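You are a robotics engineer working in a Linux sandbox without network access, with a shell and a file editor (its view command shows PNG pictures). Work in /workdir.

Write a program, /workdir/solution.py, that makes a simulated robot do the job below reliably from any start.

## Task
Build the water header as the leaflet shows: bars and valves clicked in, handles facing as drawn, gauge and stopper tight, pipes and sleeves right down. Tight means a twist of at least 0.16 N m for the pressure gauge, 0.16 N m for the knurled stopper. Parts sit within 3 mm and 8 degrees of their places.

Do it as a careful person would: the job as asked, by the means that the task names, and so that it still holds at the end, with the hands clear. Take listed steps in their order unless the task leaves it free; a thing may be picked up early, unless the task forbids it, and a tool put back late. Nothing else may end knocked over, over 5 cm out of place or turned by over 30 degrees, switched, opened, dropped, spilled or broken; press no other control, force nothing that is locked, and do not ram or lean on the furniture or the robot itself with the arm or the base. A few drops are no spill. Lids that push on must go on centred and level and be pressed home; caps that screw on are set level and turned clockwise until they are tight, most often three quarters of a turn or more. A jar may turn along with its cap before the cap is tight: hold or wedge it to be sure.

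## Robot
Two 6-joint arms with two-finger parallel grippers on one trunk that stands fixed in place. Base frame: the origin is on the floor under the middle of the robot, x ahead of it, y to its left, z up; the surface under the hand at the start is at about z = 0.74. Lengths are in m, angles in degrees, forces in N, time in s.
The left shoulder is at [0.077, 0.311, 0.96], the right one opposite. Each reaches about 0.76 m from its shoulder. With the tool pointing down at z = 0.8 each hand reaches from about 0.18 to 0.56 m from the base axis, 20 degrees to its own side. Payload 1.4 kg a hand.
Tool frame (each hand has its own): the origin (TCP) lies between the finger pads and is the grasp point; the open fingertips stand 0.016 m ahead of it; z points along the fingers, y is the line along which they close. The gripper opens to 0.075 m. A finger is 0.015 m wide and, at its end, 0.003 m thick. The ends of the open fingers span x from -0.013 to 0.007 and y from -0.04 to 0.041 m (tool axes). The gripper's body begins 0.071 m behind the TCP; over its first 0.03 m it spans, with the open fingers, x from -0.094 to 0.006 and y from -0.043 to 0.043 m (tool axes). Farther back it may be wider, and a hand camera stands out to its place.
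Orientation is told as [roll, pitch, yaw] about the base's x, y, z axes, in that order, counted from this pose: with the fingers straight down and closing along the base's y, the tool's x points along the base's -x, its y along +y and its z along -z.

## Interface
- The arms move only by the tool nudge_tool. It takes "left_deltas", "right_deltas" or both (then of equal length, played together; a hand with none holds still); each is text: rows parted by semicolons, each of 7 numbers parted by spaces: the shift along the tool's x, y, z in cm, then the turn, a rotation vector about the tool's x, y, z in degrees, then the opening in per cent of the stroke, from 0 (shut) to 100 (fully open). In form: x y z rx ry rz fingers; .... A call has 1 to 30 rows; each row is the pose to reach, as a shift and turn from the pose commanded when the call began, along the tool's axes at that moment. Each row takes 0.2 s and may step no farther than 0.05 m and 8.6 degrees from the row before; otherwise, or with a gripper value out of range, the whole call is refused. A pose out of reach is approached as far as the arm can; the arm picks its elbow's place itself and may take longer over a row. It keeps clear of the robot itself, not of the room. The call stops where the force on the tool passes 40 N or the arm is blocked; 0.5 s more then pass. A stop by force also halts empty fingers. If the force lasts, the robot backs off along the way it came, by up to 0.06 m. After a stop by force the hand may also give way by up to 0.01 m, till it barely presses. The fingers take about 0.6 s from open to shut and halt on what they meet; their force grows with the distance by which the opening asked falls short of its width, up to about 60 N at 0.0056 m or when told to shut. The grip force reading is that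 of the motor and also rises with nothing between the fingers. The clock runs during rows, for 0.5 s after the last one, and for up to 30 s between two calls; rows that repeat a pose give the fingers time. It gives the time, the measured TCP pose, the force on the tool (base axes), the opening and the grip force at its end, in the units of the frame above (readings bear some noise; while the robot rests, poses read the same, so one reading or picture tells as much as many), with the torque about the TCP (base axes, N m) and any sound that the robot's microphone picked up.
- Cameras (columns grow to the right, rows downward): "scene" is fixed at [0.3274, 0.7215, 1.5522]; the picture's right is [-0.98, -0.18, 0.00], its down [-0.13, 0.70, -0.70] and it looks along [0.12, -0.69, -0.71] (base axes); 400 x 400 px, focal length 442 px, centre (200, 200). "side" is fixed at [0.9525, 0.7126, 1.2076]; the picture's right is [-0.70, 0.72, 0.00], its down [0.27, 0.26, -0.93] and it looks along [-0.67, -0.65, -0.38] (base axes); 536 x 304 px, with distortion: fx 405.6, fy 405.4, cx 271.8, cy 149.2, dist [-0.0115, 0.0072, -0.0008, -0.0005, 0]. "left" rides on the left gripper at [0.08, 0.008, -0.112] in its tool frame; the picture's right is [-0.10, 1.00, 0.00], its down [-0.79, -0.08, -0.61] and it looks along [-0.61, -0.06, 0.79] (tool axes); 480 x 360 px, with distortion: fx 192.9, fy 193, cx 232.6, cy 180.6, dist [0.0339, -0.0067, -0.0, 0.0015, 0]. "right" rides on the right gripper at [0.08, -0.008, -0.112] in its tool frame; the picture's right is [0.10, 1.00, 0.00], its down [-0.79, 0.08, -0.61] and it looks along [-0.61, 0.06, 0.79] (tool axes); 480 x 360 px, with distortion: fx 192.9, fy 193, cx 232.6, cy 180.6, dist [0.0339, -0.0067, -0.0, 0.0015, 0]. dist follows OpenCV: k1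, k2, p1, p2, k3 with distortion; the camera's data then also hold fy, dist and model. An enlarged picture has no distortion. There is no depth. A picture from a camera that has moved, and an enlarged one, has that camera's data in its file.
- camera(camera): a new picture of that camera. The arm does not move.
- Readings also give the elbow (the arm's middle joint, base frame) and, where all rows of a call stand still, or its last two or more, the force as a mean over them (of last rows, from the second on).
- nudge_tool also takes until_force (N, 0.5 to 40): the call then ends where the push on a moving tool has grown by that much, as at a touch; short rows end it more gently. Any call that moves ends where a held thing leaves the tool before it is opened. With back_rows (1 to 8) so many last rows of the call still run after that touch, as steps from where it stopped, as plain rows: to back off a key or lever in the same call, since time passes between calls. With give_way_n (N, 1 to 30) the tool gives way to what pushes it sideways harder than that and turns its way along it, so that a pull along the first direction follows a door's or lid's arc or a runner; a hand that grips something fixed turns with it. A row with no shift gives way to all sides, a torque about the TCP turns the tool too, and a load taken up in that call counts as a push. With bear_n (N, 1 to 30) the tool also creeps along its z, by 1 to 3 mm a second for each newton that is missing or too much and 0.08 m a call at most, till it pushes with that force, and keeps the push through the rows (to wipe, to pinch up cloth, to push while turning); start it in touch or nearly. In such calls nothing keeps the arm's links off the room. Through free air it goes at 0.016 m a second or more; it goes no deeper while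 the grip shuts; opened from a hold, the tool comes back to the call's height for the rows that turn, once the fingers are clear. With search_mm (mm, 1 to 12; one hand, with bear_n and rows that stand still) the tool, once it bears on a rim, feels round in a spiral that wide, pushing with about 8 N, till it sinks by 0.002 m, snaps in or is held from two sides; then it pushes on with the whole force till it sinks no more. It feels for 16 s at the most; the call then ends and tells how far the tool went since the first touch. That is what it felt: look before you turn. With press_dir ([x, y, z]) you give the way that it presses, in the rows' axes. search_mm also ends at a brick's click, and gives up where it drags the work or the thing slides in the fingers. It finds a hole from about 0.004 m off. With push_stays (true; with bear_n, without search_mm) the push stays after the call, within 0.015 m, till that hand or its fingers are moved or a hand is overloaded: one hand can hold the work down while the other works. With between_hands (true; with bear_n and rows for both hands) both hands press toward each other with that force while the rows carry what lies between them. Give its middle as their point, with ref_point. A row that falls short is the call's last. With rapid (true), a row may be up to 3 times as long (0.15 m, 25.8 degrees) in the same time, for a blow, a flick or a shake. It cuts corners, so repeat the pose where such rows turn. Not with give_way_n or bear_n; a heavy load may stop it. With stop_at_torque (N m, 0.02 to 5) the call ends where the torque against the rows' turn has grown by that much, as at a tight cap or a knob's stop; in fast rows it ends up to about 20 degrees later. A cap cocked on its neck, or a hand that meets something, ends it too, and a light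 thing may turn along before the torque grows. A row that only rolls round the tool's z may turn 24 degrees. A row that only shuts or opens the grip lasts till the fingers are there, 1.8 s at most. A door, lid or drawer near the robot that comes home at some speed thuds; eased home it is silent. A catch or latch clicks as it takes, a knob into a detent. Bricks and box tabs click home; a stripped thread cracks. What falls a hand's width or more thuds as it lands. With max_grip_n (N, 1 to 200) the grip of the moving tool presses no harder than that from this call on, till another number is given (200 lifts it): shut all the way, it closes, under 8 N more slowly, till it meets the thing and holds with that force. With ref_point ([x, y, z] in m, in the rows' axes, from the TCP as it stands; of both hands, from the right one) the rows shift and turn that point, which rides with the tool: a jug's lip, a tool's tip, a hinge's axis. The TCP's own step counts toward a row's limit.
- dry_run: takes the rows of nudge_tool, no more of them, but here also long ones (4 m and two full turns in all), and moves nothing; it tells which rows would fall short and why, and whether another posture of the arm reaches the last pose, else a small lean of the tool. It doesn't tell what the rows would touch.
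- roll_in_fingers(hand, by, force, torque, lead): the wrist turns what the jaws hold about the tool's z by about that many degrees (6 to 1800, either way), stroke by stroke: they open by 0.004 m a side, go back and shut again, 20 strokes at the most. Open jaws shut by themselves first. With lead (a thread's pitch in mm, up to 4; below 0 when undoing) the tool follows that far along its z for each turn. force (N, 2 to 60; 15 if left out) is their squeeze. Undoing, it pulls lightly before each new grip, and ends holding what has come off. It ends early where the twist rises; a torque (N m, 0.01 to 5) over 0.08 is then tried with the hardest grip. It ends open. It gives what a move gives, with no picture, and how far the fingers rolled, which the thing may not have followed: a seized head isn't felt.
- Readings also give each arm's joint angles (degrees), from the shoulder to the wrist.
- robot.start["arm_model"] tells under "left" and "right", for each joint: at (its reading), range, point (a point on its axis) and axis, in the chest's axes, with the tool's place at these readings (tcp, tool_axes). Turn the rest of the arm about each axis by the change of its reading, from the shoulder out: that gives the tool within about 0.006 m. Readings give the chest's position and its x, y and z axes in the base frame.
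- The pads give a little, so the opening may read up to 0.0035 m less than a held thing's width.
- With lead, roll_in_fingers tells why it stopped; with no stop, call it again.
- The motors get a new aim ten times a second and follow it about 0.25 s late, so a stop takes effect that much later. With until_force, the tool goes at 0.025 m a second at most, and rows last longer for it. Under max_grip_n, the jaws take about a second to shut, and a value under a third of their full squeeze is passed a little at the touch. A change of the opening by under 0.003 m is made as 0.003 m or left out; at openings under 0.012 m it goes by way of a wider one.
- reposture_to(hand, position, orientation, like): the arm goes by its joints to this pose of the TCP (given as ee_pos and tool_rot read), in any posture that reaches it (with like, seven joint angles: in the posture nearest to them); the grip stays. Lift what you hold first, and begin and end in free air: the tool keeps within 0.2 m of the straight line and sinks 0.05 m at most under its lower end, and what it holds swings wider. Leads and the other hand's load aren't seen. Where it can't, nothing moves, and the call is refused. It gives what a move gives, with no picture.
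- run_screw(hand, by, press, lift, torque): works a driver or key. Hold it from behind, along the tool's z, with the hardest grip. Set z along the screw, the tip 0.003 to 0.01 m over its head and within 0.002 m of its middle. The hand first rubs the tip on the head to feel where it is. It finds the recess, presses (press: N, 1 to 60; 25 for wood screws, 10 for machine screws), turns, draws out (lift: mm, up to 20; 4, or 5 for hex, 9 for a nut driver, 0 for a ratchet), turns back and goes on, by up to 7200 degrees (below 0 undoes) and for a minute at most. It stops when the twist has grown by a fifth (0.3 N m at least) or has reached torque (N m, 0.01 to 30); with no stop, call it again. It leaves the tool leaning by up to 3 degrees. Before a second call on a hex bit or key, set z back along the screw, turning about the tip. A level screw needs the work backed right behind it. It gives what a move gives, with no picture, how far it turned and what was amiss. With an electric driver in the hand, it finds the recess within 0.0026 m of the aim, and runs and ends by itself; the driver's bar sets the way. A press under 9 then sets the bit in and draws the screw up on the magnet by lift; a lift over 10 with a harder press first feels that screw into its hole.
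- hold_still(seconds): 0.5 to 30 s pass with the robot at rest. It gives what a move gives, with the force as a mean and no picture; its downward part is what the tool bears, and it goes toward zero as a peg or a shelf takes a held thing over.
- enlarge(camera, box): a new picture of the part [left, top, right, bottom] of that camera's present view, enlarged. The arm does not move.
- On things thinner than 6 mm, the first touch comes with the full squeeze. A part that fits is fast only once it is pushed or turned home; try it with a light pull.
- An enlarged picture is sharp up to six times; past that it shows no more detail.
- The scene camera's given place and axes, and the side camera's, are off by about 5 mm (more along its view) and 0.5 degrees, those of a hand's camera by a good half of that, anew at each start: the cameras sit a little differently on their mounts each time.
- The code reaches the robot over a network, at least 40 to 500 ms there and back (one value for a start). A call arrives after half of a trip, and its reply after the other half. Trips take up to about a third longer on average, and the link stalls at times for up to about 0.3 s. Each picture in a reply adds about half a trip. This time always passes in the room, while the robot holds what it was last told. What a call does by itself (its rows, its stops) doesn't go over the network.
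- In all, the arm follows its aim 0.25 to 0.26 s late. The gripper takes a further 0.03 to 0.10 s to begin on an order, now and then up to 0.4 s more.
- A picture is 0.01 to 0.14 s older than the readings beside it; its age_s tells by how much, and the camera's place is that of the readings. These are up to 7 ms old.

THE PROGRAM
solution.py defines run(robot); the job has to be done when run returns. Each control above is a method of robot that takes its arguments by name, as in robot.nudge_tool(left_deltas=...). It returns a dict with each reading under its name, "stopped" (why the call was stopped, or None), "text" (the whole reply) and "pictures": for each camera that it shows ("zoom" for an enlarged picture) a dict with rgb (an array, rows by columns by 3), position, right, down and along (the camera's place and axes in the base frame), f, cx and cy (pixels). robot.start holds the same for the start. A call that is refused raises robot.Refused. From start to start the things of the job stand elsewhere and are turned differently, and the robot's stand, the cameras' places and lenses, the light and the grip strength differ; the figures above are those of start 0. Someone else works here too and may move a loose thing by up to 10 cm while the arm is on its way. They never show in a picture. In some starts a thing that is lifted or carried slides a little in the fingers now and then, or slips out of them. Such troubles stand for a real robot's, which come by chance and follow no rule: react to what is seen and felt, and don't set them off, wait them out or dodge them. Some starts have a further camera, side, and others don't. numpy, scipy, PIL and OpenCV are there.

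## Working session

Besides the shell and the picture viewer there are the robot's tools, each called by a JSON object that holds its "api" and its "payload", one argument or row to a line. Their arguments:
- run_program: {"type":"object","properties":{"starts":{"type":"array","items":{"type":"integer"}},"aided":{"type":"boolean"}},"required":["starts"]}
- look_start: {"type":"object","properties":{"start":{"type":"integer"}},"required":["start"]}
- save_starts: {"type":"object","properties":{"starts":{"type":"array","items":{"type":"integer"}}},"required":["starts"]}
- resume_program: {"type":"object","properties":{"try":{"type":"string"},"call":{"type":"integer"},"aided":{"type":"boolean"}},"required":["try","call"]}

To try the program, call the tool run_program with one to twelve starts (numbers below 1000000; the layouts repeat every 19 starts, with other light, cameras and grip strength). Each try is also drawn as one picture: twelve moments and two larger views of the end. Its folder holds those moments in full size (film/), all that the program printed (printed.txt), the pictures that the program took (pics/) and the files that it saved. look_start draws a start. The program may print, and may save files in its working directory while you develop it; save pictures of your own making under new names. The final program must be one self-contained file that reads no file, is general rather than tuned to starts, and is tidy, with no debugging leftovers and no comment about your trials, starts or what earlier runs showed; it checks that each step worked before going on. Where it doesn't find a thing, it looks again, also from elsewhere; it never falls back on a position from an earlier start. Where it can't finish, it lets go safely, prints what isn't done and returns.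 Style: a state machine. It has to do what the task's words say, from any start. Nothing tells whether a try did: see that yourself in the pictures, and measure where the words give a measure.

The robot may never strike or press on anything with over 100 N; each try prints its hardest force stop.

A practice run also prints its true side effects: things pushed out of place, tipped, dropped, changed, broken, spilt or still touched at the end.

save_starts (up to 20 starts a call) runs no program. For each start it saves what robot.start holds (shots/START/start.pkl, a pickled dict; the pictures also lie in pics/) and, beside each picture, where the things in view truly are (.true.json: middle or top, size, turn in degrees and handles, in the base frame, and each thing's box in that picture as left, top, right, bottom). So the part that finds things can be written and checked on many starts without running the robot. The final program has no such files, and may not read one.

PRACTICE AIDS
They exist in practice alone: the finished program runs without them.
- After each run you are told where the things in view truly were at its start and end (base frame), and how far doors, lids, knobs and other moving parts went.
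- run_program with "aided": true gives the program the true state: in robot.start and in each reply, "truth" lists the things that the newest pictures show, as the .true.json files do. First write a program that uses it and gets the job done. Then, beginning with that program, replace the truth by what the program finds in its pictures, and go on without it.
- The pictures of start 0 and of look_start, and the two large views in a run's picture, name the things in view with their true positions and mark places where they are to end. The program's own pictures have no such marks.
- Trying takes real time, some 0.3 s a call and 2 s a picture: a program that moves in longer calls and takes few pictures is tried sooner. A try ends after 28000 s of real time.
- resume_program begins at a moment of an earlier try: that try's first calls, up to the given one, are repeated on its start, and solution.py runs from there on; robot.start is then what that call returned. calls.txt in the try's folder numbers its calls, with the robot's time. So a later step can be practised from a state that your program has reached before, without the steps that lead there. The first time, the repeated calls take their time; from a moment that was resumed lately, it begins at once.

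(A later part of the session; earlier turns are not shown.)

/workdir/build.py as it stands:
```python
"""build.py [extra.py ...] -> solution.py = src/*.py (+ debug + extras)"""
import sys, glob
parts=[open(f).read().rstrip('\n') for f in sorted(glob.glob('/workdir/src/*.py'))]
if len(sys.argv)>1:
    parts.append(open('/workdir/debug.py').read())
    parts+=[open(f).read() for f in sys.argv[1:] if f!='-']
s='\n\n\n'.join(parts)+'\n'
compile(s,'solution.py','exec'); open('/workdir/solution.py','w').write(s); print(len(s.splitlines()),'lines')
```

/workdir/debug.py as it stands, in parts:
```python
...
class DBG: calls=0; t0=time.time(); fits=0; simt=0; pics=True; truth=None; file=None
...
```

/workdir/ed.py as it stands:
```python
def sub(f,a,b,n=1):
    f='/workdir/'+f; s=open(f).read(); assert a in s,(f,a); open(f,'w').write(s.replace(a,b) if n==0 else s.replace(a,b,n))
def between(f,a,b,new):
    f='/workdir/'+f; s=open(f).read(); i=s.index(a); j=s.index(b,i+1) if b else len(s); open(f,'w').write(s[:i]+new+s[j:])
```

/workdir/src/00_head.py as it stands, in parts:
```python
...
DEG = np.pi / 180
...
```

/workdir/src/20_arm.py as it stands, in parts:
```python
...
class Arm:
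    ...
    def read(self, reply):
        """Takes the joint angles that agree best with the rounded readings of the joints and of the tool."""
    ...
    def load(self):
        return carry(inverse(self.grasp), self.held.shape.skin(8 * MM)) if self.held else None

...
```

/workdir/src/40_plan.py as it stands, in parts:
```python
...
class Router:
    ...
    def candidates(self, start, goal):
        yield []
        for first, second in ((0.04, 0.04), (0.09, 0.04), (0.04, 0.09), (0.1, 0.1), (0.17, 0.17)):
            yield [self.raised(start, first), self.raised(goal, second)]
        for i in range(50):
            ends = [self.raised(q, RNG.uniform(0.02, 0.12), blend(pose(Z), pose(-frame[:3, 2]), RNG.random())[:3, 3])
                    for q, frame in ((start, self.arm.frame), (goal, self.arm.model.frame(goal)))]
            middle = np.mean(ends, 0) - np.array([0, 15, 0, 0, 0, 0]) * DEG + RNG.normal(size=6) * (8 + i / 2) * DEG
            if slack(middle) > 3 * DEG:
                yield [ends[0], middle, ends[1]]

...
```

```bash
cd /workdir && grep -n "PICK\|SETBACK" tmp/mock11.txt | cut -c1-200 | tail -22; cat exp/t_plan.py
```

```text
297:PICK blue valve(438 -199 778 t0) right cost 0.8 w24 at [ 439.3 -200.3  787.2] az -3 tilt 25 -> at [456.6  63.3 832.8] az 14 tilt 25 seat risk 0.2
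326:PICK red pipe(525 308 796 t0) left cost 0.8 w16 at [521.6 307.4 793.4] az 15 tilt 35 -> at [551.  138.1 895.6] az -16 tilt 35 seat risk 0.4
358:PICK red pipe(520 358 796 t0) left cost 1.4 w16 at [516.8 357.  793.4] az 15 tilt 35 -> at [549.8  86.5 895.6] az 14 tilt 35 seat risk 0.4
390:PICK blue pipe(515 407 796 t0) left cost 0.4 w16 at [512.5 410.2 795. ] az -45 tilt 10 -> at [459.1 165.3 877.2] az -16 tilt 10 seat risk 0.4
422:PICK blue pipe(510 457 796 t0) left cost 0.9 w16 at [507.3 460.  795. ] az -45 tilt 10 -> at [459.9 117.7 877.2] az -61 tilt 10 seat risk 0.4
459:PICK blue pipe(505 507 796 t0) left cost 0.5 w16 at [502.1 504.6 794.7] az 30 tilt 15 -> at [458.8  67.6 876.9] az -61 tilt 15 seat risk 0.1
491:PICK sleeve(341 -271 764 t0) left cost 2.4 w19 at [ 336.7 -264.7  774.5] az -60 tilt 40 -> at [546.8 139.1 948.3] az -14 tilt 40 seat risk 1.9
510:PICK sleeve(357 -224 764 t0) left cost 2.2 w19 at [ 353.6 -218.1  775.7] az -60 tilt 30 -> at [547.   89.  949.5] az -17 tilt 30 seat risk 1.6
529:PICK sleeve(454 -107 748 t0) right cost 3.9 w19 at [ 452.1 -115.3  758. ] az 75 tilt 45 -> at [457.  158.6 927.6] az 44 tilt 45 seat risk 3.2
549:PICK sleeve(373 -177 764 t0) left cost 1.6 w19 at [ 370.2 -171.7  776.2] az -60 tilt 25 -> at [457.  117.1 930. ] az -31 tilt 25 seat risk 1.4
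550:*** SETBACK no free way for the right arm
554:PICK sleeve(373 -177 764 t0) left cost 1.8 w19 at [ 368.2 -173.8  776.2] az -30 tilt 25 -> at [457.  117.1 930. ] az -31 tilt 25 seat risk 1.6
575:PICK sleeve(326 -362 750 t86) right cost 4.3 w19 at [ 325.9 -360.8  762.6] az -88 tilt 0 -> at [260.5 -87.2 762.6] az 65 tilt 0 rough risk 2.4
586:PICK sleeve(261 -86 745 t86) right cost 6.2 w19 at [260.5 -87.2 757.5] az -7 tilt 0 -> at [260.5 -87.2 762.6] az -7 tilt 0 rough risk 4.3
597:PICK sleeve(261 -86 745 t86) right cost 6.2 w19 at [260.5 -87.2 757.5] az 143 tilt 0 -> at [260.5 -87.2 762.6] az 143 tilt 0 rough risk 4.3
608:PICK sleeve(261 -86 745 t86) right cost 6.2 w19 at [260.5 -87.2 757.5] az -67 tilt 0 -> at [260.5 -87.2 762.6] az -67 tilt 0 rough risk 4.3
619:PICK sleeve(261 -86 745 t86) right cost 6.2 w19 at [260.4 -87.2 757.5] az 149 tilt 0 -> at [260.5 -87.2 762.6] az 149 tilt 0 rough risk 4.3
630:PICK sleeve(261 -86 745 t86) right cost 6.2 w19 at [260.4 -87.1 757.5] az 20 tilt 0 -> at [260.5 -87.2 762.6] az 20 tilt 0 rough risk 4.3
641:PICK sleeve(261 -86 745 t86) right cost 6.2 w19 at [260.4 -87.1 757.5] az -171 tilt 0 -> at [260.5 -87.2 762.6] az -171 tilt 0 rough risk 4.3
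652:PICK sleeve(261 -86 745 t86) right cost 6.2 w19 at [260.4 -87.1 757.5] az 11 tilt 0 -> at [260.5 -87.2 762.6] az 11 tilt 0 rough risk 4.3
663:PICK sleeve(261 -86 745 t86) right cost 6.2 w19 at [260.4 -87.1 757.5] az 163 tilt 0 -> at [260.5 -87.2 762.6] az 163 tilt 0 rough risk 4.3
674:PICK sleeve(261 -86 745 t86) right cost 6.2 w19 at [260.4 -87.1 757.5] az 8 tilt 0 -> at [260.5 -87.2 762.6] az 8 tilt 0 rough risk 4.3
exec(open('/workdir/dev.py').read())
def desc(T):
    z=T[:3,2]; t=np.arccos(np.clip(-z[2],-1,1))/DEG
    return 'a%.0f t%.0f'%(np.arctan2(z[1],z[0])/DEG,t*(1 if T[2,0]<0.01 else -1))
def scene(n):
    start,_=pickle.load(open('/workdir/data/sv/%d.pkl'%n,'rb')); c=Job(Replay(start)); S=pickle.load(open('/workdir/data/scene%d.pkl'%n,'rb'))
    shapes=[BOARD,RACK,LEAFLET,PIPE_TRAY,PARTS_TRAY]
    for i,(name,F) in enumerate(S[2:]):
        b=Body(name,shapes[i] if i<5 else KINDS[name].shape,F); c.things.append(b)
        if i>=5:
            if b.shape.reversible and F[2,2]<0: b.frame=F=F@KINDS[name].twins[24]
            if F[2,2]>.96 and b.shape.round: b.frame=turned(F,turn_vector(turn_onto(F[:3,2],Z)),b.middle)
            if 'bar' not in name and (F[2,2]<.5 or b.shape.reversible) and b.middle[2]<.762+(F[2,2]>.96): b.frame=Ground(c.things[:7]).rested(b.shape,b.frame[None])[0]
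    c.board=c.things[2]; return c
def job(n):
    c=scene(n); seats=leaflet(c.board); used=[]; out=[]; t0=time.time()
    for seat in seats:
        if seat.carrier is None: continue
        parts=[b for b in c.things if b.name==seat.name and b not in used]; best=None
        for p in sorted(parts,key=lambda b:(b.frame[2,2]<.9,b.middle[0]+abs(b.middle[1]))):
            best=c.first_move(p,seat)
            if best: break
        if not best: out.append('%s NONE(%d)'%(seat.name,len(parts))); 
        else:
            s='%s %.0f:'%(seat.name[:1]+seat.name.split()[-1][:2],best.cost)
            for k in range(5):
                m=best; s+=' '+'ROUGH'*m.rough+('!%.0f'%m.risk)*int(m.risk>4)+'%s%.0f[%s>%s%s]'%(m.arm.hand[0],m.width*1e3,desc(m.start@m.grip),desc(m.end@m.grip),'_' if m.end[2,2]<.5 else '~' if m.end[2,2]<.98 else '')
                if m.stand is None: break
                p.frame=m.stand; best=c.first_move(p,seat)
                if not best: s+=' LOST'; break
            if VERB or 'ROUGH' in s or '!' in s or 'LOST' in s or k>1+(seat.stage==1): out.append(s)
        if parts: p.frame=seat.home; seat.part=p; used.append(p)
    print(n,'%.0fs'%(time.time()-t0),' | '.join(out),flush=True)
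VERB=len(sys.argv)==2
if __name__=='__main__':
    for n in map(int,sys.argv[1:]): job(n)
```

```bash
cd /workdir && python - <<'EOF'
exec(open('ed.py').read())
sub('src/40_plan.py','for i in range(50):','for i in range(120):')
sub('src/40_plan.py','(8 + i / 2) * DEG','(8 + i % 60 / 2) * DEG')
EOF
cat > exp/r2.py <<'EOF'
DBG.stop=lambda j: j.setbacks>=8 or time.time()-DBG.t0>5000
EOF
python build.py exp/r2.py && mkdir -p bak/045 && cp src/*.py bak/045/
```

```text
3035 lines
```

{"api": "run_program", "payload": {
  "starts": [58,44,49,53],
  "aided": true
}}

```text
start 58: the program ran to its end; ended at 2208 s after 1389 calls; force stops 0; side effects: none; picture: runs/045_start58/film.png
truly, at the start (base frame, m): blue pipe stub middle [0.575, 0.45, 0.796], turned -90.0 degrees; copper sleeve middle [0.444, -0.407, 0.749], turned -28.0 degrees; blue pipe stub middle [0.575, 0.4, 0.796], turned -90.0 degrees; copper sleeve middle [0.425, -0.32, 0.764], turned -90.0 degrees; blue pipe stub middle [0.575, 0.35, 0.796], turned -90.0 degrees; copper sleeve middle [0.425, -0.27, 0.764], turned -90.0 degrees; red pipe stub middle [0.575, 0.3, 0.796], turned -90.0 degrees; copper sleeve middle [0.425, -0.22, 0.764], turned -90.0 degrees; red pipe stub middle [0.575, 0.25, 0.796], turned -90.0 degrees; copper sleeve middle [0.468, -0.128, 0.748], turned 88.0 degrees; cold water bar middle [0.352, 0.253, 0.754], turned 113.0 degrees; blue handled valve middle [0.494, -0.17, 0.778], turned -90.0 degrees; blue handled valve middle [0.494, -0.22, 0.778], turned -90.0 degrees; blue handled valve middle [0.494, -0.27, 0.778], turned -90.0 degrees; hot water bar middle [0.497, 0.174, 0.768], turned 105.0 degrees; red handled valve middle [0.494, -0.32, 0.778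], turned -90.0 degrees
truly, at the end (base frame, m): blue pipe stub middle [0.459, 0.071, 0.878], turned -159.0 degrees; copper sleeve middle [0.459, 0.019, 0.846], turned 121.0 degrees; blue pipe stub middle [0.46, 0.12, 0.878], turned -123.0 degrees; copper sleeve middle [0.46, 0.12, 0.846], turned -46.0 degrees; blue pipe stub middle [0.459, 0.02, 0.878], turned -153.0 degrees; copper sleeve middle [0.552, 0.045, 0.866], turned -59.0 degrees; red pipe stub middle [0.552, 0.095, 0.898], turned -105.0 degrees; copper sleeve middle [0.552, 0.095, 0.866], turned -47.0 degrees; red pipe stub middle [0.552, 0.045, 0.898], turned -74.0 degrees; copper sleeve middle [0.46, 0.071, 0.846], turned 51.0 degrees; cold water bar middle [0.46, 0.048, 0.783], turned -90.0 degrees; blue handled valve middle [0.454, 0.07, 0.824], turned -90.0 degrees; blue handled valve middle [0.454, 0.12, 0.824], turned -90.0 degrees; blue handled valve middle [0.454, 0.02, 0.824], turned -91.0 degrees; hot water bar middle [0.552, 0.048, 0.803], turned -90.0 degrees; red handled valve middle [0.546, 0.095, 0.844], turned -89.0 degrees
setback: the hot bar doesn't show where it should
the header is built

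start 44: the program ran to its end; ended at 2009 s after 1403 calls; force stops 0; side effects: none; picture: runs/045_start44/film.png
truly, at the start (base frame, m): blue pipe stub middle [0.494, 0.483, 0.796], turned -81.0 degrees; copper sleeve middle [0.425, -0.37, 0.764], turned -90.0 degrees; blue pipe stub middle [0.501, 0.433, 0.796], turned -81.0 degrees; copper sleeve middle [0.425, -0.32, 0.764], turned -90.0 degrees; blue pipe stub middle [0.509, 0.384, 0.796], turned -81.0 degrees; copper sleeve middle [0.425, -0.27, 0.764], turned -90.0 degrees; red pipe stub middle [0.517, 0.335, 0.796], turned -81.0 degrees; copper sleeve middle [0.425, -0.22, 0.764], turned -90.0 degrees; red pipe stub middle [0.524, 0.285, 0.796], turned -81.0 degrees; copper sleeve middle [0.425, -0.17, 0.764], turned -90.0 degrees; cold water bar middle [0.339, 0.21, 0.767], turned 64.0 degrees; blue handled valve middle [0.46, -0.118, 0.774], turned 165.0 degrees; blue handled valve middle [0.494, -0.22, 0.778], turned -90.0 degrees; blue handled valve middle [0.494, -0.27, 0.778], turned -90.0 degrees; hot water bar middle [0.441, 0.302, 0.77], turned -84.0 degrees; red handled valve middle [0.494, -0.32, 0.778], turned -90.0 degrees
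truly, at the end (base frame, m): blue pipe stub middle [0.459, 0.02, 0.878], turned -155.0 degrees; copper sleeve middle [0.552, 0.046, 0.866], turned -47.0 degrees; blue pipe stub middle [0.46, 0.121, 0.878], turned -35.0 degrees; copper sleeve middle [0.552, 0.095, 0.866], turned -42.0 degrees; blue pipe stub middle [0.46, 0.071, 0.878], turned -152.0 degrees; copper sleeve middle [0.459, 0.071, 0.846], turned -29.0 degrees; red pipe stub middle [0.552, 0.046, 0.898], turned -95.0 degrees; copper sleeve middle [0.459, 0.021, 0.846], turned -74.0 degrees; red pipe stub middle [0.552, 0.095, 0.898], turned -139.0 degrees; copper sleeve middle [0.46, 0.121, 0.846], turned -72.0 degrees; cold water bar middle [0.46, 0.048, 0.783], turned -90.0 degrees; blue handled valve middle [0.454, 0.12, 0.824], turned -91.0 degrees; blue handled valve middle [0.454, 0.07, 0.824], turned -91.0 degrees; blue handled valve middle [0.453, 0.02, 0.824], turned -90.0 degrees; hot water bar middle [0.552, 0.048, 0.803], turned -90.0 degrees; red handled valve middle [0.546, 0.095, 0.844], turned -91.0 degrees
setback: the hot bar doesn't show where it should
the header is built

start 49: the program ran to its end; ended at 2534 s after 1342 calls; force stops 4, the hardest at 40 N; side effects: none; picture: runs/045_start49/film.png
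truly, at the start (base frame, m): blue pipe stub middle [0.496, 0.514, 0.796], turned -83.0 degrees; copper sleeve middle [0.335, -0.356, 0.749], turned 165.0 degrees; blue pipe stub middle [0.502, 0.464, 0.796], turned -83.0 degrees; copper sleeve middle [0.348, -0.266, 0.764], turned -108.0 degrees; blue pipe stub middle [0.507, 0.415, 0.796], turned -83.0 degrees; copper sleeve middle [0.363, -0.219, 0.764], turned -108.0 degrees; red pipe stub middle [0.513, 0.365, 0.796], turned -83.0 degrees; copper sleeve middle [0.378, -0.171, 0.764], turned -108.0 degrees; red pipe stub middle [0.519, 0.315, 0.796], turned -83.0 degrees; copper sleeve middle [0.457, -0.101, 0.748], turned 101.0 degrees; cold water bar middle [0.277, 0.43, 0.754], turned 116.0 degrees; blue handled valve middle [0.459, -0.144, 0.778], turned -108.0 degrees; blue handled valve middle [0.444, -0.192, 0.778], turned -108.0 degrees; blue handled valve middle [0.429, -0.24, 0.778], turned -108.0 degrees; hot water bar middle [0.423, 0.468, 0.77], turned 107.0 degrees; red handled valve middle [0.413, -0.287, 0.778], turned -108.0 degrees
truly, at the end (base frame, m): blue pipe stub middle [0.496, 0.514, 0.796], turned -83.0 degrees; copper sleeve middle [0.335, -0.356, 0.749], turned 165.0 degrees; blue pipe stub middle [0.502, 0.464, 0.796], turned -83.0 degrees; copper sleeve middle [0.401, -0.236, 0.764], turned -120.0 degrees; blue pipe stub middle [0.507, 0.415, 0.796], turned -83.0 degrees; copper sleeve middle [0.422, -0.192, 0.764], turned -112.0 degrees; red pipe stub middle [0.513, 0.365, 0.796], turned -83.0 degrees; copper sleeve middle [0.449, -0.134, 0.764], turned -102.0 degrees; red pipe stub middle [0.519, 0.315, 0.796], turned -83.0 degrees; copper sleeve middle [0.493, -0.075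, 0.748], turned -131.0 degrees; cold water bar middle [0.46, 0.098, 0.783], turned -90.0 degrees; blue handled valve middle [0.455, 0.17, 0.824], turned -90.0 degrees; blue handled valve middle [0.508, -0.175, 0.778], turned -128.0 degrees; blue handled valve middle [0.486, -0.221, 0.778], turned -116.0 degrees; hot water bar middle [0.552, 0.098, 0.803], turned -90.0 degrees; red handled valve middle [0.547, 0.145, 0.845], turned -90.0 degrees
setback: the stopper has slipped from the hand
setback: the fingers didn't close on the stopper as they should
setback: the blue valve doesn't show where it should
setback: the sleeve doesn't show where it should
setback: the sleeve doesn't show where it should
setback: the sleeve doesn't show where it should
setback: the right arm was stopped on its way
setback: the right arm was stopped on its way

start 53: the program ran to its end; ended at 2156 s after 1460 calls; force stops 2, the hardest at 40 N; side effects: none; picture: runs/045_start53/film.png
truly, at the start (base frame, m): blue pipe stub middle [0.553, 0.457, 0.796], turned -87.0 degrees; copper sleeve middle [0.288, -0.35, 0.764], turned -89.0 degrees; blue pipe stub middle [0.556, 0.407, 0.796], turned -87.0 degrees; copper sleeve middle [0.287, -0.3, 0.764], turned -89.0 degrees; blue pipe stub middle [0.559, 0.357, 0.796], turned -87.0 degrees; copper sleeve middle [0.286, -0.25, 0.764], turned -89.0 degrees; red pipe stub middle [0.562, 0.307, 0.796], turned -87.0 degrees; copper sleeve middle [0.285, -0.2, 0.764], turned -89.0 degrees; red pipe stub middle [0.564, 0.257, 0.796], turned -87.0 degrees; copper sleeve middle [0.284, -0.15, 0.764], turned -89.0 degrees; cold water bar middle [0.352, 0.342, 0.763], turned -62.0 degrees; blue handled valve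 middle [0.55, -0.124, 0.774], turned -168.0 degrees; blue handled valve middle [0.354, -0.199, 0.778], turned -89.0 degrees; blue handled valve middle [0.355, -0.249, 0.778], turned -89.0 degrees; hot water bar middle [0.519, 0.241, 0.77], turned 90.0 degrees; red handled valve middle [0.356, -0.299, 0.778], turned -89.0 degrees
truly, at the end (base frame, m): blue pipe stub middle [0.459, 0.071, 0.878], turned 141.0 degrees; copper sleeve middle [0.552, 0.095, 0.866], turned -103.0 degrees; blue pipe stub middle [0.459, 0.02, 0.878], turned -156.0 degrees; copper sleeve middle [0.459, 0.121, 0.846], turned -44.0 degrees; blue pipe stub middle [0.46, 0.12, 0.878], turned -41.0 degrees; copper sleeve middle [0.552, 0.046, 0.866], turned -47.0 degrees; red pipe stub middle [0.552, 0.045, 0.898], turned -91.0 degrees; copper sleeve middle [0.459, 0.019, 0.846], turned -66.0 degrees; red pipe stub middle [0.552, 0.095, 0.898], turned -131.0 degrees; copper sleeve middle [0.459, 0.071, 0.846], turned -39.0 degrees; cold water bar middle [0.46, 0.048, 0.783], turned -90.0 degrees; blue handled valve middle [0.454, 0.02, 0.824], turned -90.0 degrees; blue handled valve middle [0.454, 0.12, 0.824], turned -89.0 degrees; blue handled valve middle [0.454, 0.07, 0.824], turned -90.0 degrees; hot water bar middle [0.552, 0.048, 0.803], turned -90.0 degrees; red handled valve middle [0.546, 0.095, 0.844], turned -90.0 degrees
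setback: the cold bar has slipped from the hand
setback: the fingers don't get round the red valve
the header is built
```

```bash
cd /workdir; ./Q 045; ls runs/045_start49 | head -20; ls runs/045_start49/pics | wc -l
```

```text
== 045_start44
24 26s r24 SURVEY BVr>[64 w0 v0] HBl>[86 w0 v0] HBr>[107 w0 v0]
112 198s r226 *** SETBACK the hot bar doesn't show where it should
112 198s r226 SURVEY HBl>[151 w0 v0] HBr>[172 w0 v0] HBl[196 w8 v1 P14]* CBl>[248 w0 v0] CBl[274 w6 v1 P14]* I str~[328 w0 v0] I str>[357 w0 v0] str[379 w4 v1 Pk20:0.37] gar[549 w4 v1 Pk12:0.40] RVr[667 w8 v1 P18]* I RVr>[726 w0 v0] RVl[751 w6 v1 P18]* BVl[794 w13 v3 P18]* BVr[866 w8 v1 P18]* BVr[914 w8 v1 P24]* RPl[960 w6 v1 P14] RPl[999 w7 v1 P14] BPl[1042 w10 v1 P14] BPl[1098 w6 v1 P14] BPl[1138 w6 v1 P14] slr[1182 w4 v1] slr[1222 w5 v1]SS sll[1265 w5 v1] slr[1305 w6 v1] slr[1351 w5 v1]
1393 1975s r2115 REVIEW
1401 1998s r2132 DOUBT []
1401 1998s r2132 FINISH
1403 2009s r2139 END done 19 of 19
== 045_start49
24 33s r28 SURVEY HBl>[63 w0 v0] HBr>[84 w0 v0] HBl[109 w6 v1 P14]* CBl>[149 w0 v0] CBl[173 w6 v1 P14]* str[224 w0 v0]L
237 473s r502 *** SETBACK the stopper has slipped from the hand
237 473s r502 SURVEY I str>[288 w0 v0]
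299 627s r643 *** SETBACK the fingers didn't close on the stopper as they should
299 627s r643 SURVEY I str>[347 w0 v0] stl[371 w4 v1 Pk17:0.45] gar[502 w41 v10 Pk8:0.37] RVr[794 w7 v1 P18]S* RVr[838 w34 v11 P10]SFFFF*S BVl[1036 w6 v1 P18]* BVr[1079 w0 v0]C
1093 1916s r1995 *** SETBACK the blue valve doesn't show where it should
1093 1916s r1995 SURVEY I slr~[1143 w0 v0]
1147 2067s r2126 *** SETBACK the sleeve doesn't show where it should
1147 2067s r2126 SURVEY I slr~[1196 w0 v0]
1200 2210s r2252 *** SETBACK the sleeve doesn't show where it should
1200 2210s r2252 SURVEY I slr~[1251 w0 v0]CC
1276 2397s r2416 *** SETBACK the sleeve doesn't show where it should
1276 2397s r2416 SURVEY
1316 2480s r2471 *** SETBACK the right arm was stopped on its way
1316 2480s r2471 SURVEY
1342 2534s r2506 *** SETBACK the right arm was stopped on its way
1342 2534s r2506 END done 7 of 19
== 045_start53
20 22s r20 SURVEY BVr>[60 w0 v0] HBl>[86 w0 v0]SFF HBr>[112 w0 v0] HBl[137 w7 v1 P22]C* CBl>[198 w0 v0]L
214 369s r411 *** SETBACK the cold bar has slipped from the hand
214 369s r411 SURVEY CBl>[256 w0 v0] CBl[278 w8 v1 P28]* str[327 w5 v1 Pk17:0.42] gar[460 w6 v1 Pk10:0.42] RVr[578 w9 v2 P18]* I RVr>[644 w0 v0] RVl>[668 w0 v0]CCC
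697 1155s r1157 *** SETBACK the fingers don't get round the red valve
697 1155s r1157 SURVEY I RVl~[745 w0 v0] I RVl>[769 w0 v0] RVl>[789 w0 v0] RVl[814 w6 v1 P24]* BVl[855 w7 v1 P18]* BVr[906 w7 v1 P24]* BVr[952 w8 v1 P24]* RPl[1000 w6 v1 P14] RPl[1042 w7 v1 P14] BPl[1090 w8 v1 P14] BPl[1142 w8 v1 P14] BPl[1194 w7 v1 P14] slr[1245 w5 v1] sll[1287 w5 v1] sll[1330 w4 v1]SS sll[1365 w6 v1] sll[1407 w5 v1]
1449 2122s r2273 REVIEW
1458 2146s r2291 DOUBT []
1458 2146s r2291 FINISH
1460 2156s r2297 END done 19 of 19
== 045_start58
24 29s r26 SURVEY slr>[64 w0 v0] HBl>[85 w0 v0] HBr>[108 w0 v0] HBl[134 w0 v0]
139 263s r273 *** SETBACK the hot bar doesn't show where it should
139 263s r273 SURVEY HBl[180 w6 v1 P14]* CBl>[224 w0 v0]S CBl[250 w6 v1 P14]* str[295 w10 v1 Pk21:0.43]S gar[497 w5 v1 Pk11:0.41] RVr[609 w7 v1 P18]* I RVr>[663 w0 v0] RVl[685 w6 v1 P18]* BVr[730 w11 v2 P24]* BVr[789 w7 v1 P18]* BVr[835 w6 v1 P18]* RPl[876 w8 v1 P20] RPl[928 w6 v1 P14] BPl[972 w7 v1 P14] BPl[1019 w10 v1 P14] BPl[1076 w8 v1 P14] sll[1130 w5 v1] slr[1176 w4 v1]S slr[1211 w6 v2] sll[1255 w5 v1] I slr~[1309 w0 v0] I slr[1335 w7 v2]
1378 2170s r2228 REVIEW
1387 2197s r2248 DOUBT []
1387 2197s r2248 FINISH
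1389 2208s r2255 END done 19 of 19
calls.txt
ck
film
film.png
fit
log.txt
pics
printed.txt
solution.py
trace.pkl
998
```

```bash
cd /workdir && awk -F'[][ ]' '$2>=224 && $2<=300' runs/045_start49/log.txt | cut -c1-250; head -8 runs/045_start49/log.txt | cut -c1-900
```

```text
[224 446s r481]   examine True cold bar sup 0.52 seen 1411 xy -0.6 -0.1 depth 18.3 rot 0.2 1.2 -0.1 filled True over [0. 0.]
[224 446s r481] CHOOSE
[224 446s r482] PICK stopper(483 -318 760 t0) right cost 3.2 w29 at [ 476.2 -317.8  776.7] az -0 tilt 35 -> at [547.4  17.7 844.7] az 45 tilt 34 seat risk 1.6
[225 453s r486]   lane [ 0.  0. 35.] open 58
[229 460s r492]   track stopper sup 0.81 seen 112 [-0.8 -0.   0.2] mm [ 0.3 -0.7  0. ] deg
[231 463s r494]   track stopper sup 0.89 seen 106 [-0.3  0.   0.2] mm [ 0.1 -0.4 -0. ] deg
[234 467s r496]   close_in True [-0.8  0.7 -0.4] mm [-0.2  1.1  0. ] deg
[234 467s r496]   approach off [-0.8  0.7 -0.4] mm [-0.2  1.1  0. ] deg part moved [ 0.2 -0.2  0.7] mm [ 0.2 -0.9 -0. ] deg
[236 470s r500]   clasp width 28.3 want 29.2
[237 473s r502]    call nudge_tool right {} F [0.2, -0.2, -0.2] w 0.0 | stopped in row 5 (right hand): the held thing left the tool; the commanded pose is now the measured one
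[237 473s r502] *** SETBACK the stopper has slipped from the hand
[237 473s r502] RECOVER
[237 473s r502] SURVEY
[279 560s r588]   parts red pipe(520 358 796 t0)61 red pipe(525 309 796 t0)62 blue pipe(516 408 796 t0)47 blue pipe(507 508 796 t0)45 blue pipe(512 458 796 t0)40 gauge(516 -225 766 t0)58 blue valve(456 -151 777 t0)40 blue valve(439 -199 778 t0)38 blu
[279 560s r588] CHOOSE
[279 560s r591] INSPECT stopper(471 -313 778 t150) q 0.41
[288 606s r623]   parts red pipe(519 359 795 t0)61 red pipe(524 309 796 t0)62 blue pipe(514 408 794 t0)47 blue pipe(507 508 796 t0)45 blue pipe(512 458 796 t0)40 gauge(516 -224 766 t1)58 blue valve(456 -150 778 t0)40 blue valve(439 -198 778 t1)38 blu
[288 606s r623] CHOOSE
[288 606s r627] PICK stopper(479 -309 770 t78) right cost 7.7 w29 at [ 466.2 -321.3  777.4] az 46 tilt 49 -> at [ 258.9 -157.4  773. ] az -135 tilt 30 bench risk 2.3
[288 606s r627]   lane [ 0.  0. 35.] open 51
[292 616s r634]   track stopper sup 0.47 seen 114 [-1.8 -0.6  0.6] mm [ 0.6 -0.4  1.5] deg
[294 619s r636]   track stopper sup 0.45 seen 86 [-0.3  0.3 -0.2] mm [ 2.4 -0.2  0.2] deg
[294 619s r636]   close_in True [ 0.1 -0.2  1.1] mm [-3.  -0.1 -0.3] deg
[294 619s r636]   approach off [ 0.1 -0.2  1.1] mm [-3.  -0.1 -0.3] deg part moved [-0.5  0.6  0.5] mm [ 3.  -0.5  1.9] deg
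[296 622s r638]   lane [ 0.  0. 35.] open 51
[299 627s r643] *** SETBACK the fingers didn't close on the stopper as they should
[299 627s r643] RECOVER
[299 627s r643] SURVEY
[0 0s r0] CALIBRATE
[11 13s r10]   mount left [-0.6  1.3  6.3] mm [-0.3 -0.1  0.1] deg
[23 29s r22]   mount right [ 1.6 -1.  -1.5] mm [-0.2  0.2  0.3] deg
[24 33s r28] SURVEY
[63 118s r137]   parts hot bar(432 463 770 t92)40 cold bar(285 429 755 t91)40 red pipe(524 308 796 t0)64 red pipe(520 358 796 t0)61 blue pipe(515 407 796 t0)45 blue pipe(510 457 796 t0)43 blue pipe(506 507 796 t0)36 gauge(516 -225 767 t0)57 blue valve(456 -151 778 t0)37 red valve(391 -340 779 t0)41 blue valve(440 -198 778 t0)37 red valve(407 -293 779 t0)35 stopper(483 -319 761 t0)49 blue valve(423 -246 779 t0)36 sleeve(342 -271 764 t0)33 sleeve(455 -107 748 t0)28 sleeve(358 -223 764 t0)26 sleeve(374 -175 764 t0)22 sleeve(326 -357 756 t45)28 MISSING []
[63 118s r137] CHOOSE
[63 118s r144] PICK hot bar(432 463 770 t92) left cost 13.7 w28 at [417.1 490.8 779.2] az -158 tilt 2 -> at [319.5 160.  763.3] az 90 tilt 0 bench risk 1.0
[63 118s r144]   lane [ 0.  0. 35.] open 57
```

View /workdir/runs/045_start49/film.png

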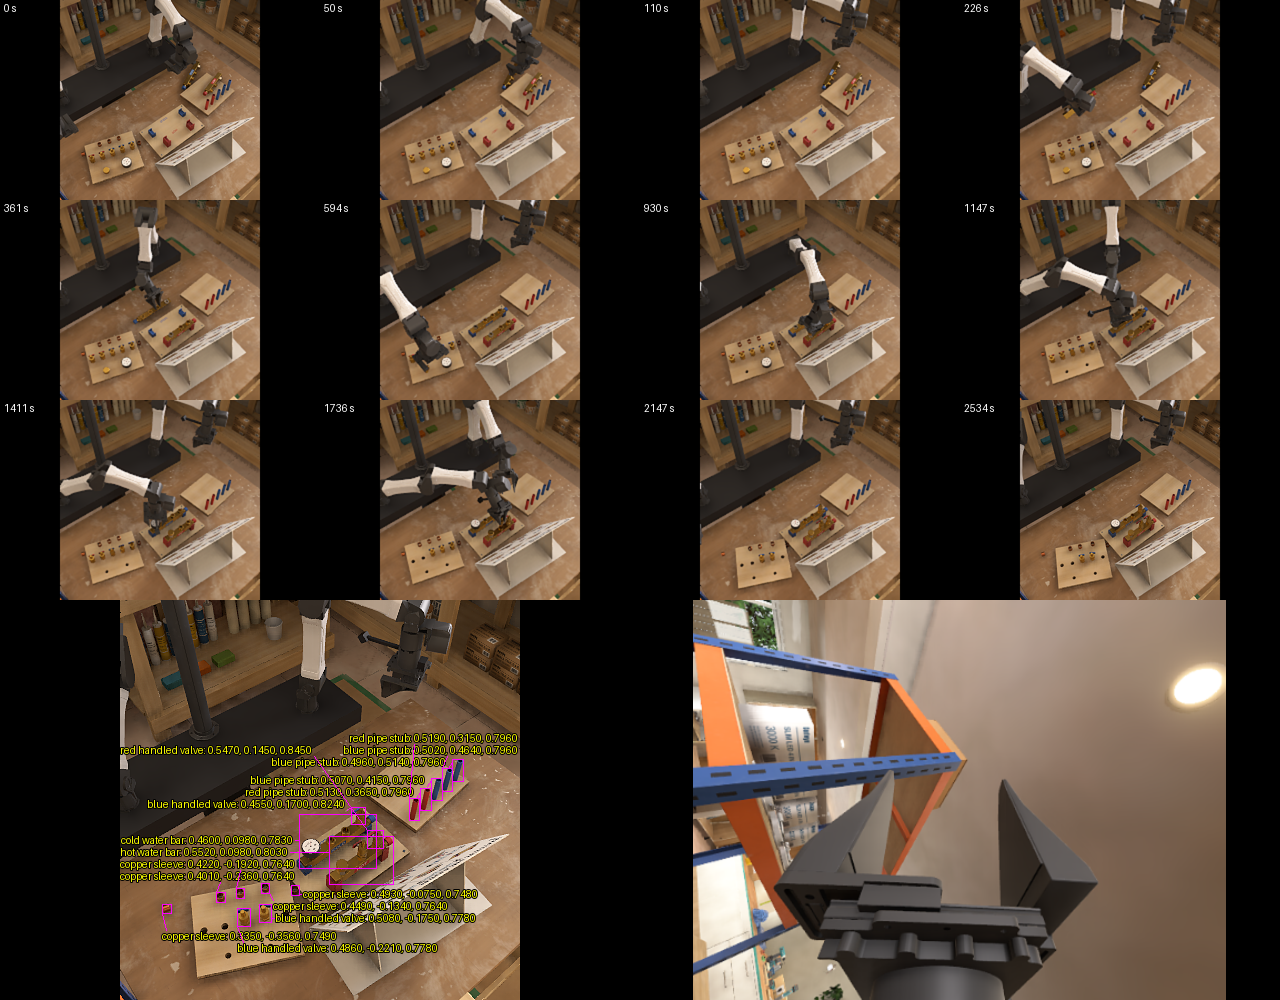

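```bash
cd /workdir && awk -F'[][ ]' '$2>=1079' runs/045_start49/log.txt | grep -v "CHOOSE\|RECOVER" | cut -c1-420
```

```text
[1079 1888s r1954]   examine True blue valve sup 0.62 seen 346 xy 0.5 0.6 depth 13.0 rot 0.4 -0.0 -0.2 filled True over [0. 0.]
[1079 1888s r1955] PICK blue valve(424 -245 778 t0) right cost 1.1 w24 at [ 424.8 -246.2  786.7] az -5 tilt 30 -> at [457.5 113.5 832.4] az 14 tilt 30 seat risk 0.2
[1080 1896s r1959]   lane [ 0.  0. 55.] open 45
[1084 1901s r1965]   track blue valve sup 0.73 seen 193 [ 0.1 -0.2  0.1] mm [ 0.  -0.3 -0. ] deg
[1087 1909s r1972]   track blue valve sup 0.61 seen 197 [-0.3 -0.3  0.2] mm [ 0.2  0.5 -0.1] deg
[1091 1914s r1990]   close_in False [176.9  78.4   7.9] mm [ 16.9 -35.5  -6.5] deg
[1093 1916s r1995]   track blue valve sup 0.00 seen 0 [0. 0. 0.] mm [0. 0. 0.] deg
[1093 1916s r1995] *** SETBACK the blue valve doesn't show where it should
[1093 1916s r1995] SURVEY
[1133 2009s r2079]   parts red pipe(519 358 796 t0)60 red pipe(524 308 796 t0)60 blue pipe(515 408 796 t0)43 blue pipe(510 458 796 t0)44 blue pipe(505 507 796 t0)39 blue valve(504 -184 778 t0)38 blue valve(481 -228 778 t0)34 sleeve(444 -139 764 t0)37 sleeve(416 -197 764 t0)31 sleeve(394 -241 764 t0)24 sleeve(327 -358 750 t89)30 sleeve(489 -81 748 t0)17 MISSING []
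[1133 2009s r2082] INSPECT sleeve(489 -81 748 t0) q 0.17
[1143 2056s r2116]   parts red pipe(519 357 794 t0)60 red pipe(523 308 794 t0)60 blue pipe(514 407 794 t0)43 blue pipe(511 457 794 t0)44 blue pipe(505 506 795 t0)39 blue valve(504 -183 778 t0)38 blue valve(481 -228 778 t0)34 sleeve(444 -139 764 t1)37 sleeve(416 -197 763 t0)31 sleeve(395 -241 763 t0)24 sleeve(327 -358 749 t88)30 sleeve(490 -81 748 t0)26 MISSING []
[1143 2056s r2119] PICK sleeve(490 -81 748 t0) right cost 9.6 w19 at [488.6 -85.4 763.8] az 75 tilt 30 -> at [255.1 235.6 763.8] az 75 tilt 30 rough risk 6.7
[1143 2056s r2119]   lane [ 0.  0. 35.] open 33
[1147 2067s r2126]   track sleeve sup 0.25 seen 106 [0. 0. 0.] mm [0. 0. 0.] deg
[1147 2067s r2126] *** SETBACK the sleeve doesn't show where it should
[1147 2067s r2126] SURVEY
[1186 2148s r2204]   parts red pipe(524 309 796 t0)64 red pipe(520 359 796 t0)62 blue pipe(506 508 796 t0)52 blue pipe(511 458 796 t0)44 blue pipe(515 408 796 t0)41 blue valve(503 -184 777 t0)43 blue valve(480 -229 778 t0)40 sleeve(444 -140 764 t0)36 sleeve(393 -242 764 t0)34 sleeve(325 -359 750 t86)43 sleeve(415 -197 764 t0)28 sleeve(487 -82 748 t0)16 MISSING []
[1186 2148s r2207] INSPECT sleeve(487 -82 748 t0) q 0.16
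[1196 2196s r2241]   parts red pipe(524 308 793 t0)64 red pipe(520 359 796 t0)62 blue pipe(506 508 796 t0)52 blue pipe(511 458 796 t0)44 blue pipe(515 408 796 t0)41 blue valve(503 -183 778 t0)43 blue valve(481 -228 778 t1)40 sleeve(444 -139 764 t0)36 sleeve(394 -241 764 t0)34 sleeve(325 -359 750 t86)43 sleeve(416 -197 764 t0)28 sleeve(490 -81 748 t0)26 MISSING []
[1196 2196s r2244] PICK sleeve(490 -81 748 t0) right cost 12.6 w19 at [488.5 -85.3 763.8] az 75 tilt 30 -> at [255.1 235.6 763.8] az 75 tilt 30 rough risk 9.8
[1196 2196s r2244]   lane [ 0.  0. 35.] open 33
[1200 2210s r2252]   track sleeve sup 0.29 seen 106 [0. 0. 0.] mm [0. 0. 0.] deg
[1200 2210s r2252] *** SETBACK the sleeve doesn't show where it should
[1200 2210s r2252] SURVEY
[1241 2298s r2334]   parts red pipe(525 309 796 t0)63 red pipe(520 358 796 t0)61 blue pipe(506 508 796 t0)52 blue pipe(511 458 796 t0)49 blue pipe(516 408 796 t0)45 blue valve(503 -184 778 t0)41 blue valve(480 -228 778 t0)39 sleeve(325 -358 750 t87)40 sleeve(444 -140 764 t0)30 sleeve(394 -241 764 t0)28 sleeve(415 -197 764 t0)26 sleeve(488 -82 748 t0)18 MISSING []
[1241 2298s r2336] INSPECT sleeve(488 -82 748 t0) q 0.18
[1251 2347s r2372]   parts red pipe(523 307 795 t1)63 red pipe(520 358 795 t0)61 blue pipe(506 508 795 t0)52 blue pipe(509 458 796 t0)49 blue pipe(518 408 796 t0)45 blue valve(503 -183 778 t1)41 blue valve(480 -228 779 t0)39 sleeve(325 -358 750 t88)40 sleeve(444 -139 764 t0)30 sleeve(394 -241 764 t0)28 sleeve(415 -197 764 t0)26 sleeve(490 -81 748 t0)12 MISSING []
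[1251 2347s r2375] PICK sleeve(490 -81 748 t0) right cost 15.7 w19 at [488.6 -85.4 763.8] az 75 tilt 30 -> at [255.1 235.6 763.8] az 75 tilt 30 rough risk 12.8
[1251 2347s r2375]   lane [ 0.  0. 35.] open 33
[1255 2358s r2382]   track sleeve sup 0.38 seen 97 [ 0.2  2.1 -0.7] mm [-0.4 -0.1 -0. ] deg
[1258 2365s r2386]   track sleeve sup 0.43 seen 90 [ 0.1  1.8 -0.8] mm [ 0.4  0.4 -0. ] deg
[1262 2371s r2391]   close_in False [58.2 33.  11.4] mm [10.5 -7.9 -8.4] deg
[1264 2373s r2394]   track sleeve sup 0.41 seen 104 [-0.4 -2.2  0.9] mm [-1.  -0.   0.1] deg
[1267 2380s r2400]   track sleeve sup 0.36 seen 90 [ 0.4  0.9 -0.2] mm [ 0.3 -0.   0. ] deg
[1271 2387s r2405]   close_in False [65.1 30.4 10.9] mm [  9.5 -10.9  -7.9] deg
[1273 2389s r2409]   track sleeve sup 0.34 seen 115 [ 0.5 -2.9  1.3] mm [ 0.7 -0.9  0.3] deg
[1276 2397s r2416]   track sleeve sup 0.29 seen 93 [0. 0. 0.] mm [0. 0. 0.] deg
[1276 2397s r2416] *** SETBACK the sleeve doesn't show where it should
[1276 2397s r2416] SURVEY
[1316 2480s r2471]    call nudge_tool right {} F [1.1, -1.1, 1.3] w 0.075 | right hand out of reach, approached as far as the arm can: row 18 (row 18: the arm can't take that pose from this posture; short by 0.041 m and 6.0 degrees)
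[1316 2480s r2471] *** SETBACK the right arm was stopped on its way
[1316 2480s r2471] SURVEY
[1342 2534s r2506]    call nudge_tool right {} F [1.5, -0.4, -5.9] w 0.075 | right hand out of reach, approached as far as the arm can: row 6 (row 6: joint 6 at its end (1 is at the shoulder); short by 0.01 m and 1.0 degrees)
[1342 2534s r2506] *** SETBACK the right arm was stopped on its way
[1342 2534s r2506] END done 7 of 19
```

```bash
cd /workdir && cat TR; ./TR 045_start49 1080 1093; ./TR 045_start49 1255 1263
```

```text
#!/usr/bin/env python
"""TR run from to [who]"""
import pickle,sys,glob,numpy as np
np.set_printoptions(precision=1,suppress=True,linewidth=200,floatmode='fixed')
def load(run):
    f=open(glob.glob('/workdir/runs/%s*/trace.pkl'%run)[0],'rb'); out=[]
    while True:
        try: out.append(pickle.load(f))
        except EOFError: return out
D=np.pi/180
def s(v,p=1): return ' '.join('%*.*f'%(p+3,p,x) if abs(x)>=.5*10**-p else ' '*(p+2)+'.' for x in v/D)
if __name__=='__main__':
  for r in load(sys.argv[1]):
    if int(sys.argv[2])<=r['n']<=int(sys.argv[3]) and (len(sys.argv)<5 or r['who'] in sys.argv[4]):
        print(r['n'],r['hand'][0],r['who'][:5].ljust(5),'pk',s(r['aims'][0]-r['q0']) if r['who'] in('tap',) else ' '*29,'|mv',s(r['q1']-r['q0'],2),'|lag',s(r['aims'][-1]-r['q1']-r['droop']),*[t[:60] for t in r['text'] if 'time_s' not in t])
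1080 l follo pk                               |mv 53.34 -11.73 -18.28 64.22  0.70 10.04 |lag  0.4 -1.3  0.8 -0.5 -0.8 -0.7 left joints allow a turn about the tool's z of: [110.0, -130
1082 r follo pk                               |mv -24.53 -12.85 29.35 -0.40 27.16  5.90 |lag -1.0 -4.9 -1.8 13.8  4.0 -2.3 right joints allow a turn about the tool's z of: [100.0, -14
1085 r follo pk                               |mv -0.77  0.35  0.12 -1.81 -0.43 -0.87 |lag -0.8 -7.1 -2.5 15.6  3.8 -3.7 right joints allow a turn about the tool's z of: [100.0, -14
1086 r follo pk                               |mv  0.39  9.88  1.30 -14.68  0.39  0.57 |lag -1.2 -6.4  2.1 15.0  3.4 -4.3 right joints allow a turn about the tool's z of: [100.0, -14
1088 r tap   pk  0.1  0.1 -0.6  3.2  4.2  0.2 |mv  1.03  5.58 -3.25 -10.88  1.53  2.42 |lag -0.9 -5.5  2.6 12.9 -0.1 -2.3 right joints allow a turn about the tool's z of: [90.0, -140
1089 r tap   pk  0.1 -0.2 -0.3  3.5  3.8 -0.1 |mv  1.20  5.55 -3.35 -8.43  0.89  2.88 |lag -1.1 -5.7  3.0 10.5  0.4 -3.0 right joints allow a turn about the tool's z of: [90.0, -140
1090 r tap   pk  0.1 -0.4    .  3.7  4.2 -0.3 |mv  0.90  4.24 -4.21 -5.89  0.96  2.68 |lag -0.8 -4.7  4.2  7.9  0.6 -3.0 right joints allow a turn about the tool's z of: [90.0, -140
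1091 r tap   pk  0.1 -0.6  0.3  4.0  4.4 -0.5 |mv  0.52  3.05 -4.79 -4.29  0.68  1.91 |lag -0.4 -3.6  5.1  6.3  1.0 -2.4 right joints allow a turn about the tool's z of: [90.0, -150
1092 r follo pk                               |mv  0.54 -4.17 -1.67  1.10 -0.13  2.53 |lag -0.5 -7.3  1.6 10.1  0.6 -3.1 right joints allow a turn about the tool's z of: [80.0, -150
1256 r follo pk                               |mv  0.05 -1.92  1.16 -0.92  0.51 -0.13 |lag -0.4 -4.0    . 11.5  3.3 -2.4 right joints allow a turn about the tool's z of: [170.0, -70
1257 r follo pk                               |mv  0.09  2.67  0.22 -3.21  0.11 -0.08 |lag -0.4 -0.6  1.5  7.0  3.3 -2.3 right joints allow a turn about the tool's z of: [170.0, -70
1259 r tap   pk -0.8  3.9  0.1  0.7  0.6 -0.2 |mv -0.86  1.33 -1.91  0.57 -2.00  2.34 |lag  0.4 -0.4  2.0  0.1  2.6 -2.5 right joints allow a turn about the tool's z of: [160.0, -70
1260 r tap   pk  0.1 -0.3  0.3  3.9  3.4  1.9 |mv -0.10  0.55 -0.31 -2.90 -0.01  1.98 |lag  0.2 -0.9  0.6  4.6  1.0 -2.0 right joints allow a turn about the tool's z of: [160.0, -70
1261 r tap   pk  0.1 -0.6  0.4  4.2  3.5  2.2 |mv  0.15  0.76 -0.25 -4.96 -0.02  2.47 |lag    . -1.4  0.7  6.7  1.0 -2.2 right joints allow a turn about the tool's z of: [160.0, -80
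1262 r tap   pk  0.1 -0.8  0.5  4.4  3.5  2.5 |mv  0.02  0.38 -0.45 -2.00  1.25  3.12 |lag  0.1 -1.2  1.0  3.7 -0.4 -2.5 right joints allow a turn about the tool's z of: [150.0, -80
1263 r follo pk                               |mv -0.20 -1.06 -0.27 -0.47  0.25  2.10 |lag  0.3 -5.3 -1.3  7.3  0.4 -2.6 right joints allow a turn about the tool's z of: [150.0, -80
```

```bash
cd /workdir && python - <<'EOF'
exec(open('TR').read().replace("__name__=='__main__'","False"))
for r in load('045_start49'):
    lag=r['aims'][-1]-r['q1']-r['droop']
    t=[x[:230] for x in r['text'] if 'time_s' not in x and 'joints allow' not in x]
    if 880<r['n']<1084 and r['hand']=='right' and (abs(lag).max()>3.5*D or t): print(r['n'],r['who'][:5],s(lag),r['F'],*t)
EOF
sed -n 1020,1040p runs/045_start49/calls.txt | cut -c1-150
```

```text
885 follo  0.1  3.6 -27.2  3.5  0.1  0.1 [-8.7 -9.0 -1.6]
895 follo -0.1  1.6 -26.3  8.1 -0.3  0.1 [6.4 7.6 1.6] stopped in row 5 (right hand): the force on the tool passed its limit at 40 N (the readings are from after the stop); the commanded pose is now the measured one
906 follo    .  1.1 -25.5  6.5 -0.2 -0.2 [4.3 5.2 1.2] stopped in row 6 (right hand): the force on the tool passed its limit at 40 N (the readings are from after the stop); the commanded pose is now the measured one
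912 tap -0.1 -1.4 -1.3 -0.6    .    . [6.4 7.5 1.0] stopped in row 2 (right hand): the force on the tool passed its limit at 40 N (the readings are from after the stop); the commanded pose is now the measured one
977 shove    .  0.8 -1.3  2.9  0.7  0.3 [ -7.9 -10.5  -3.0] heard: snap
980 follo  0.1  3.3 -26.5 10.6  0.1  0.1 [-26.1 -28.0  -3.7]
981 follo  0.1  0.4 -21.8 10.2  0.2 -0.1 [ 16.6  17.5 -14.3]
984 tap    .  1.0 -6.9  6.0  0.6  0.7 [-1.2 -1.7 -4.9]
985 swing  0.1 -1.7 -4.6  4.7  0.1  0.8 [12.0 12.4 -2.9]
986 swing    . -1.9 -4.5  4.7  0.1  1.0 [11.1 12.0 -4.6]
987 swing    . -2.6 -3.2  3.6  0.1  1.1 [10.8 13.3 -4.0]
1034 follo    .  0.4 -7.0 11.4  0.2  0.1 [-0.9 -0.7 -4.1]
1038 follo  2.4 -0.2 -12.6 13.9  6.7  1.7 [ 3.0 -1.8  2.0]
1055 follo  0.4  0.5 -4.2 10.2  1.8    . [-6.9 -6.0  0.6]
1082 follo -1.0 -4.9 -1.8 13.8  4.0 -2.3 [0.8 0.6 4.4]
1020 1795.3 s nudge_tool
1021 1796.5 s nudge_tool
1022 1797.7 s nudge_tool
1023 1798.9 s nudge_tool
1024 1799.2 s enlarge
1025 1799.6 s enlarge
1026 1801.4 s nudge_tool
1027 1801.7 s enlarge
1028 1802.1 s enlarge
1029 1805.4 s nudge_tool
1030 1805.7 s enlarge
1031 1806.2 s enlarge
1032 1808.0 s nudge_tool
1033 1809.2 s nudge_tool
1034 1811.8 s nudge_tool
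1035 1812.2 s enlarge
1036 1812.6 s enlarge
1037 1826.4 s nudge_tool
1038 1833.2 s nudge_tool
1039 1834.4 s reposture_to
1040 1835.9 s nudge_tool
```

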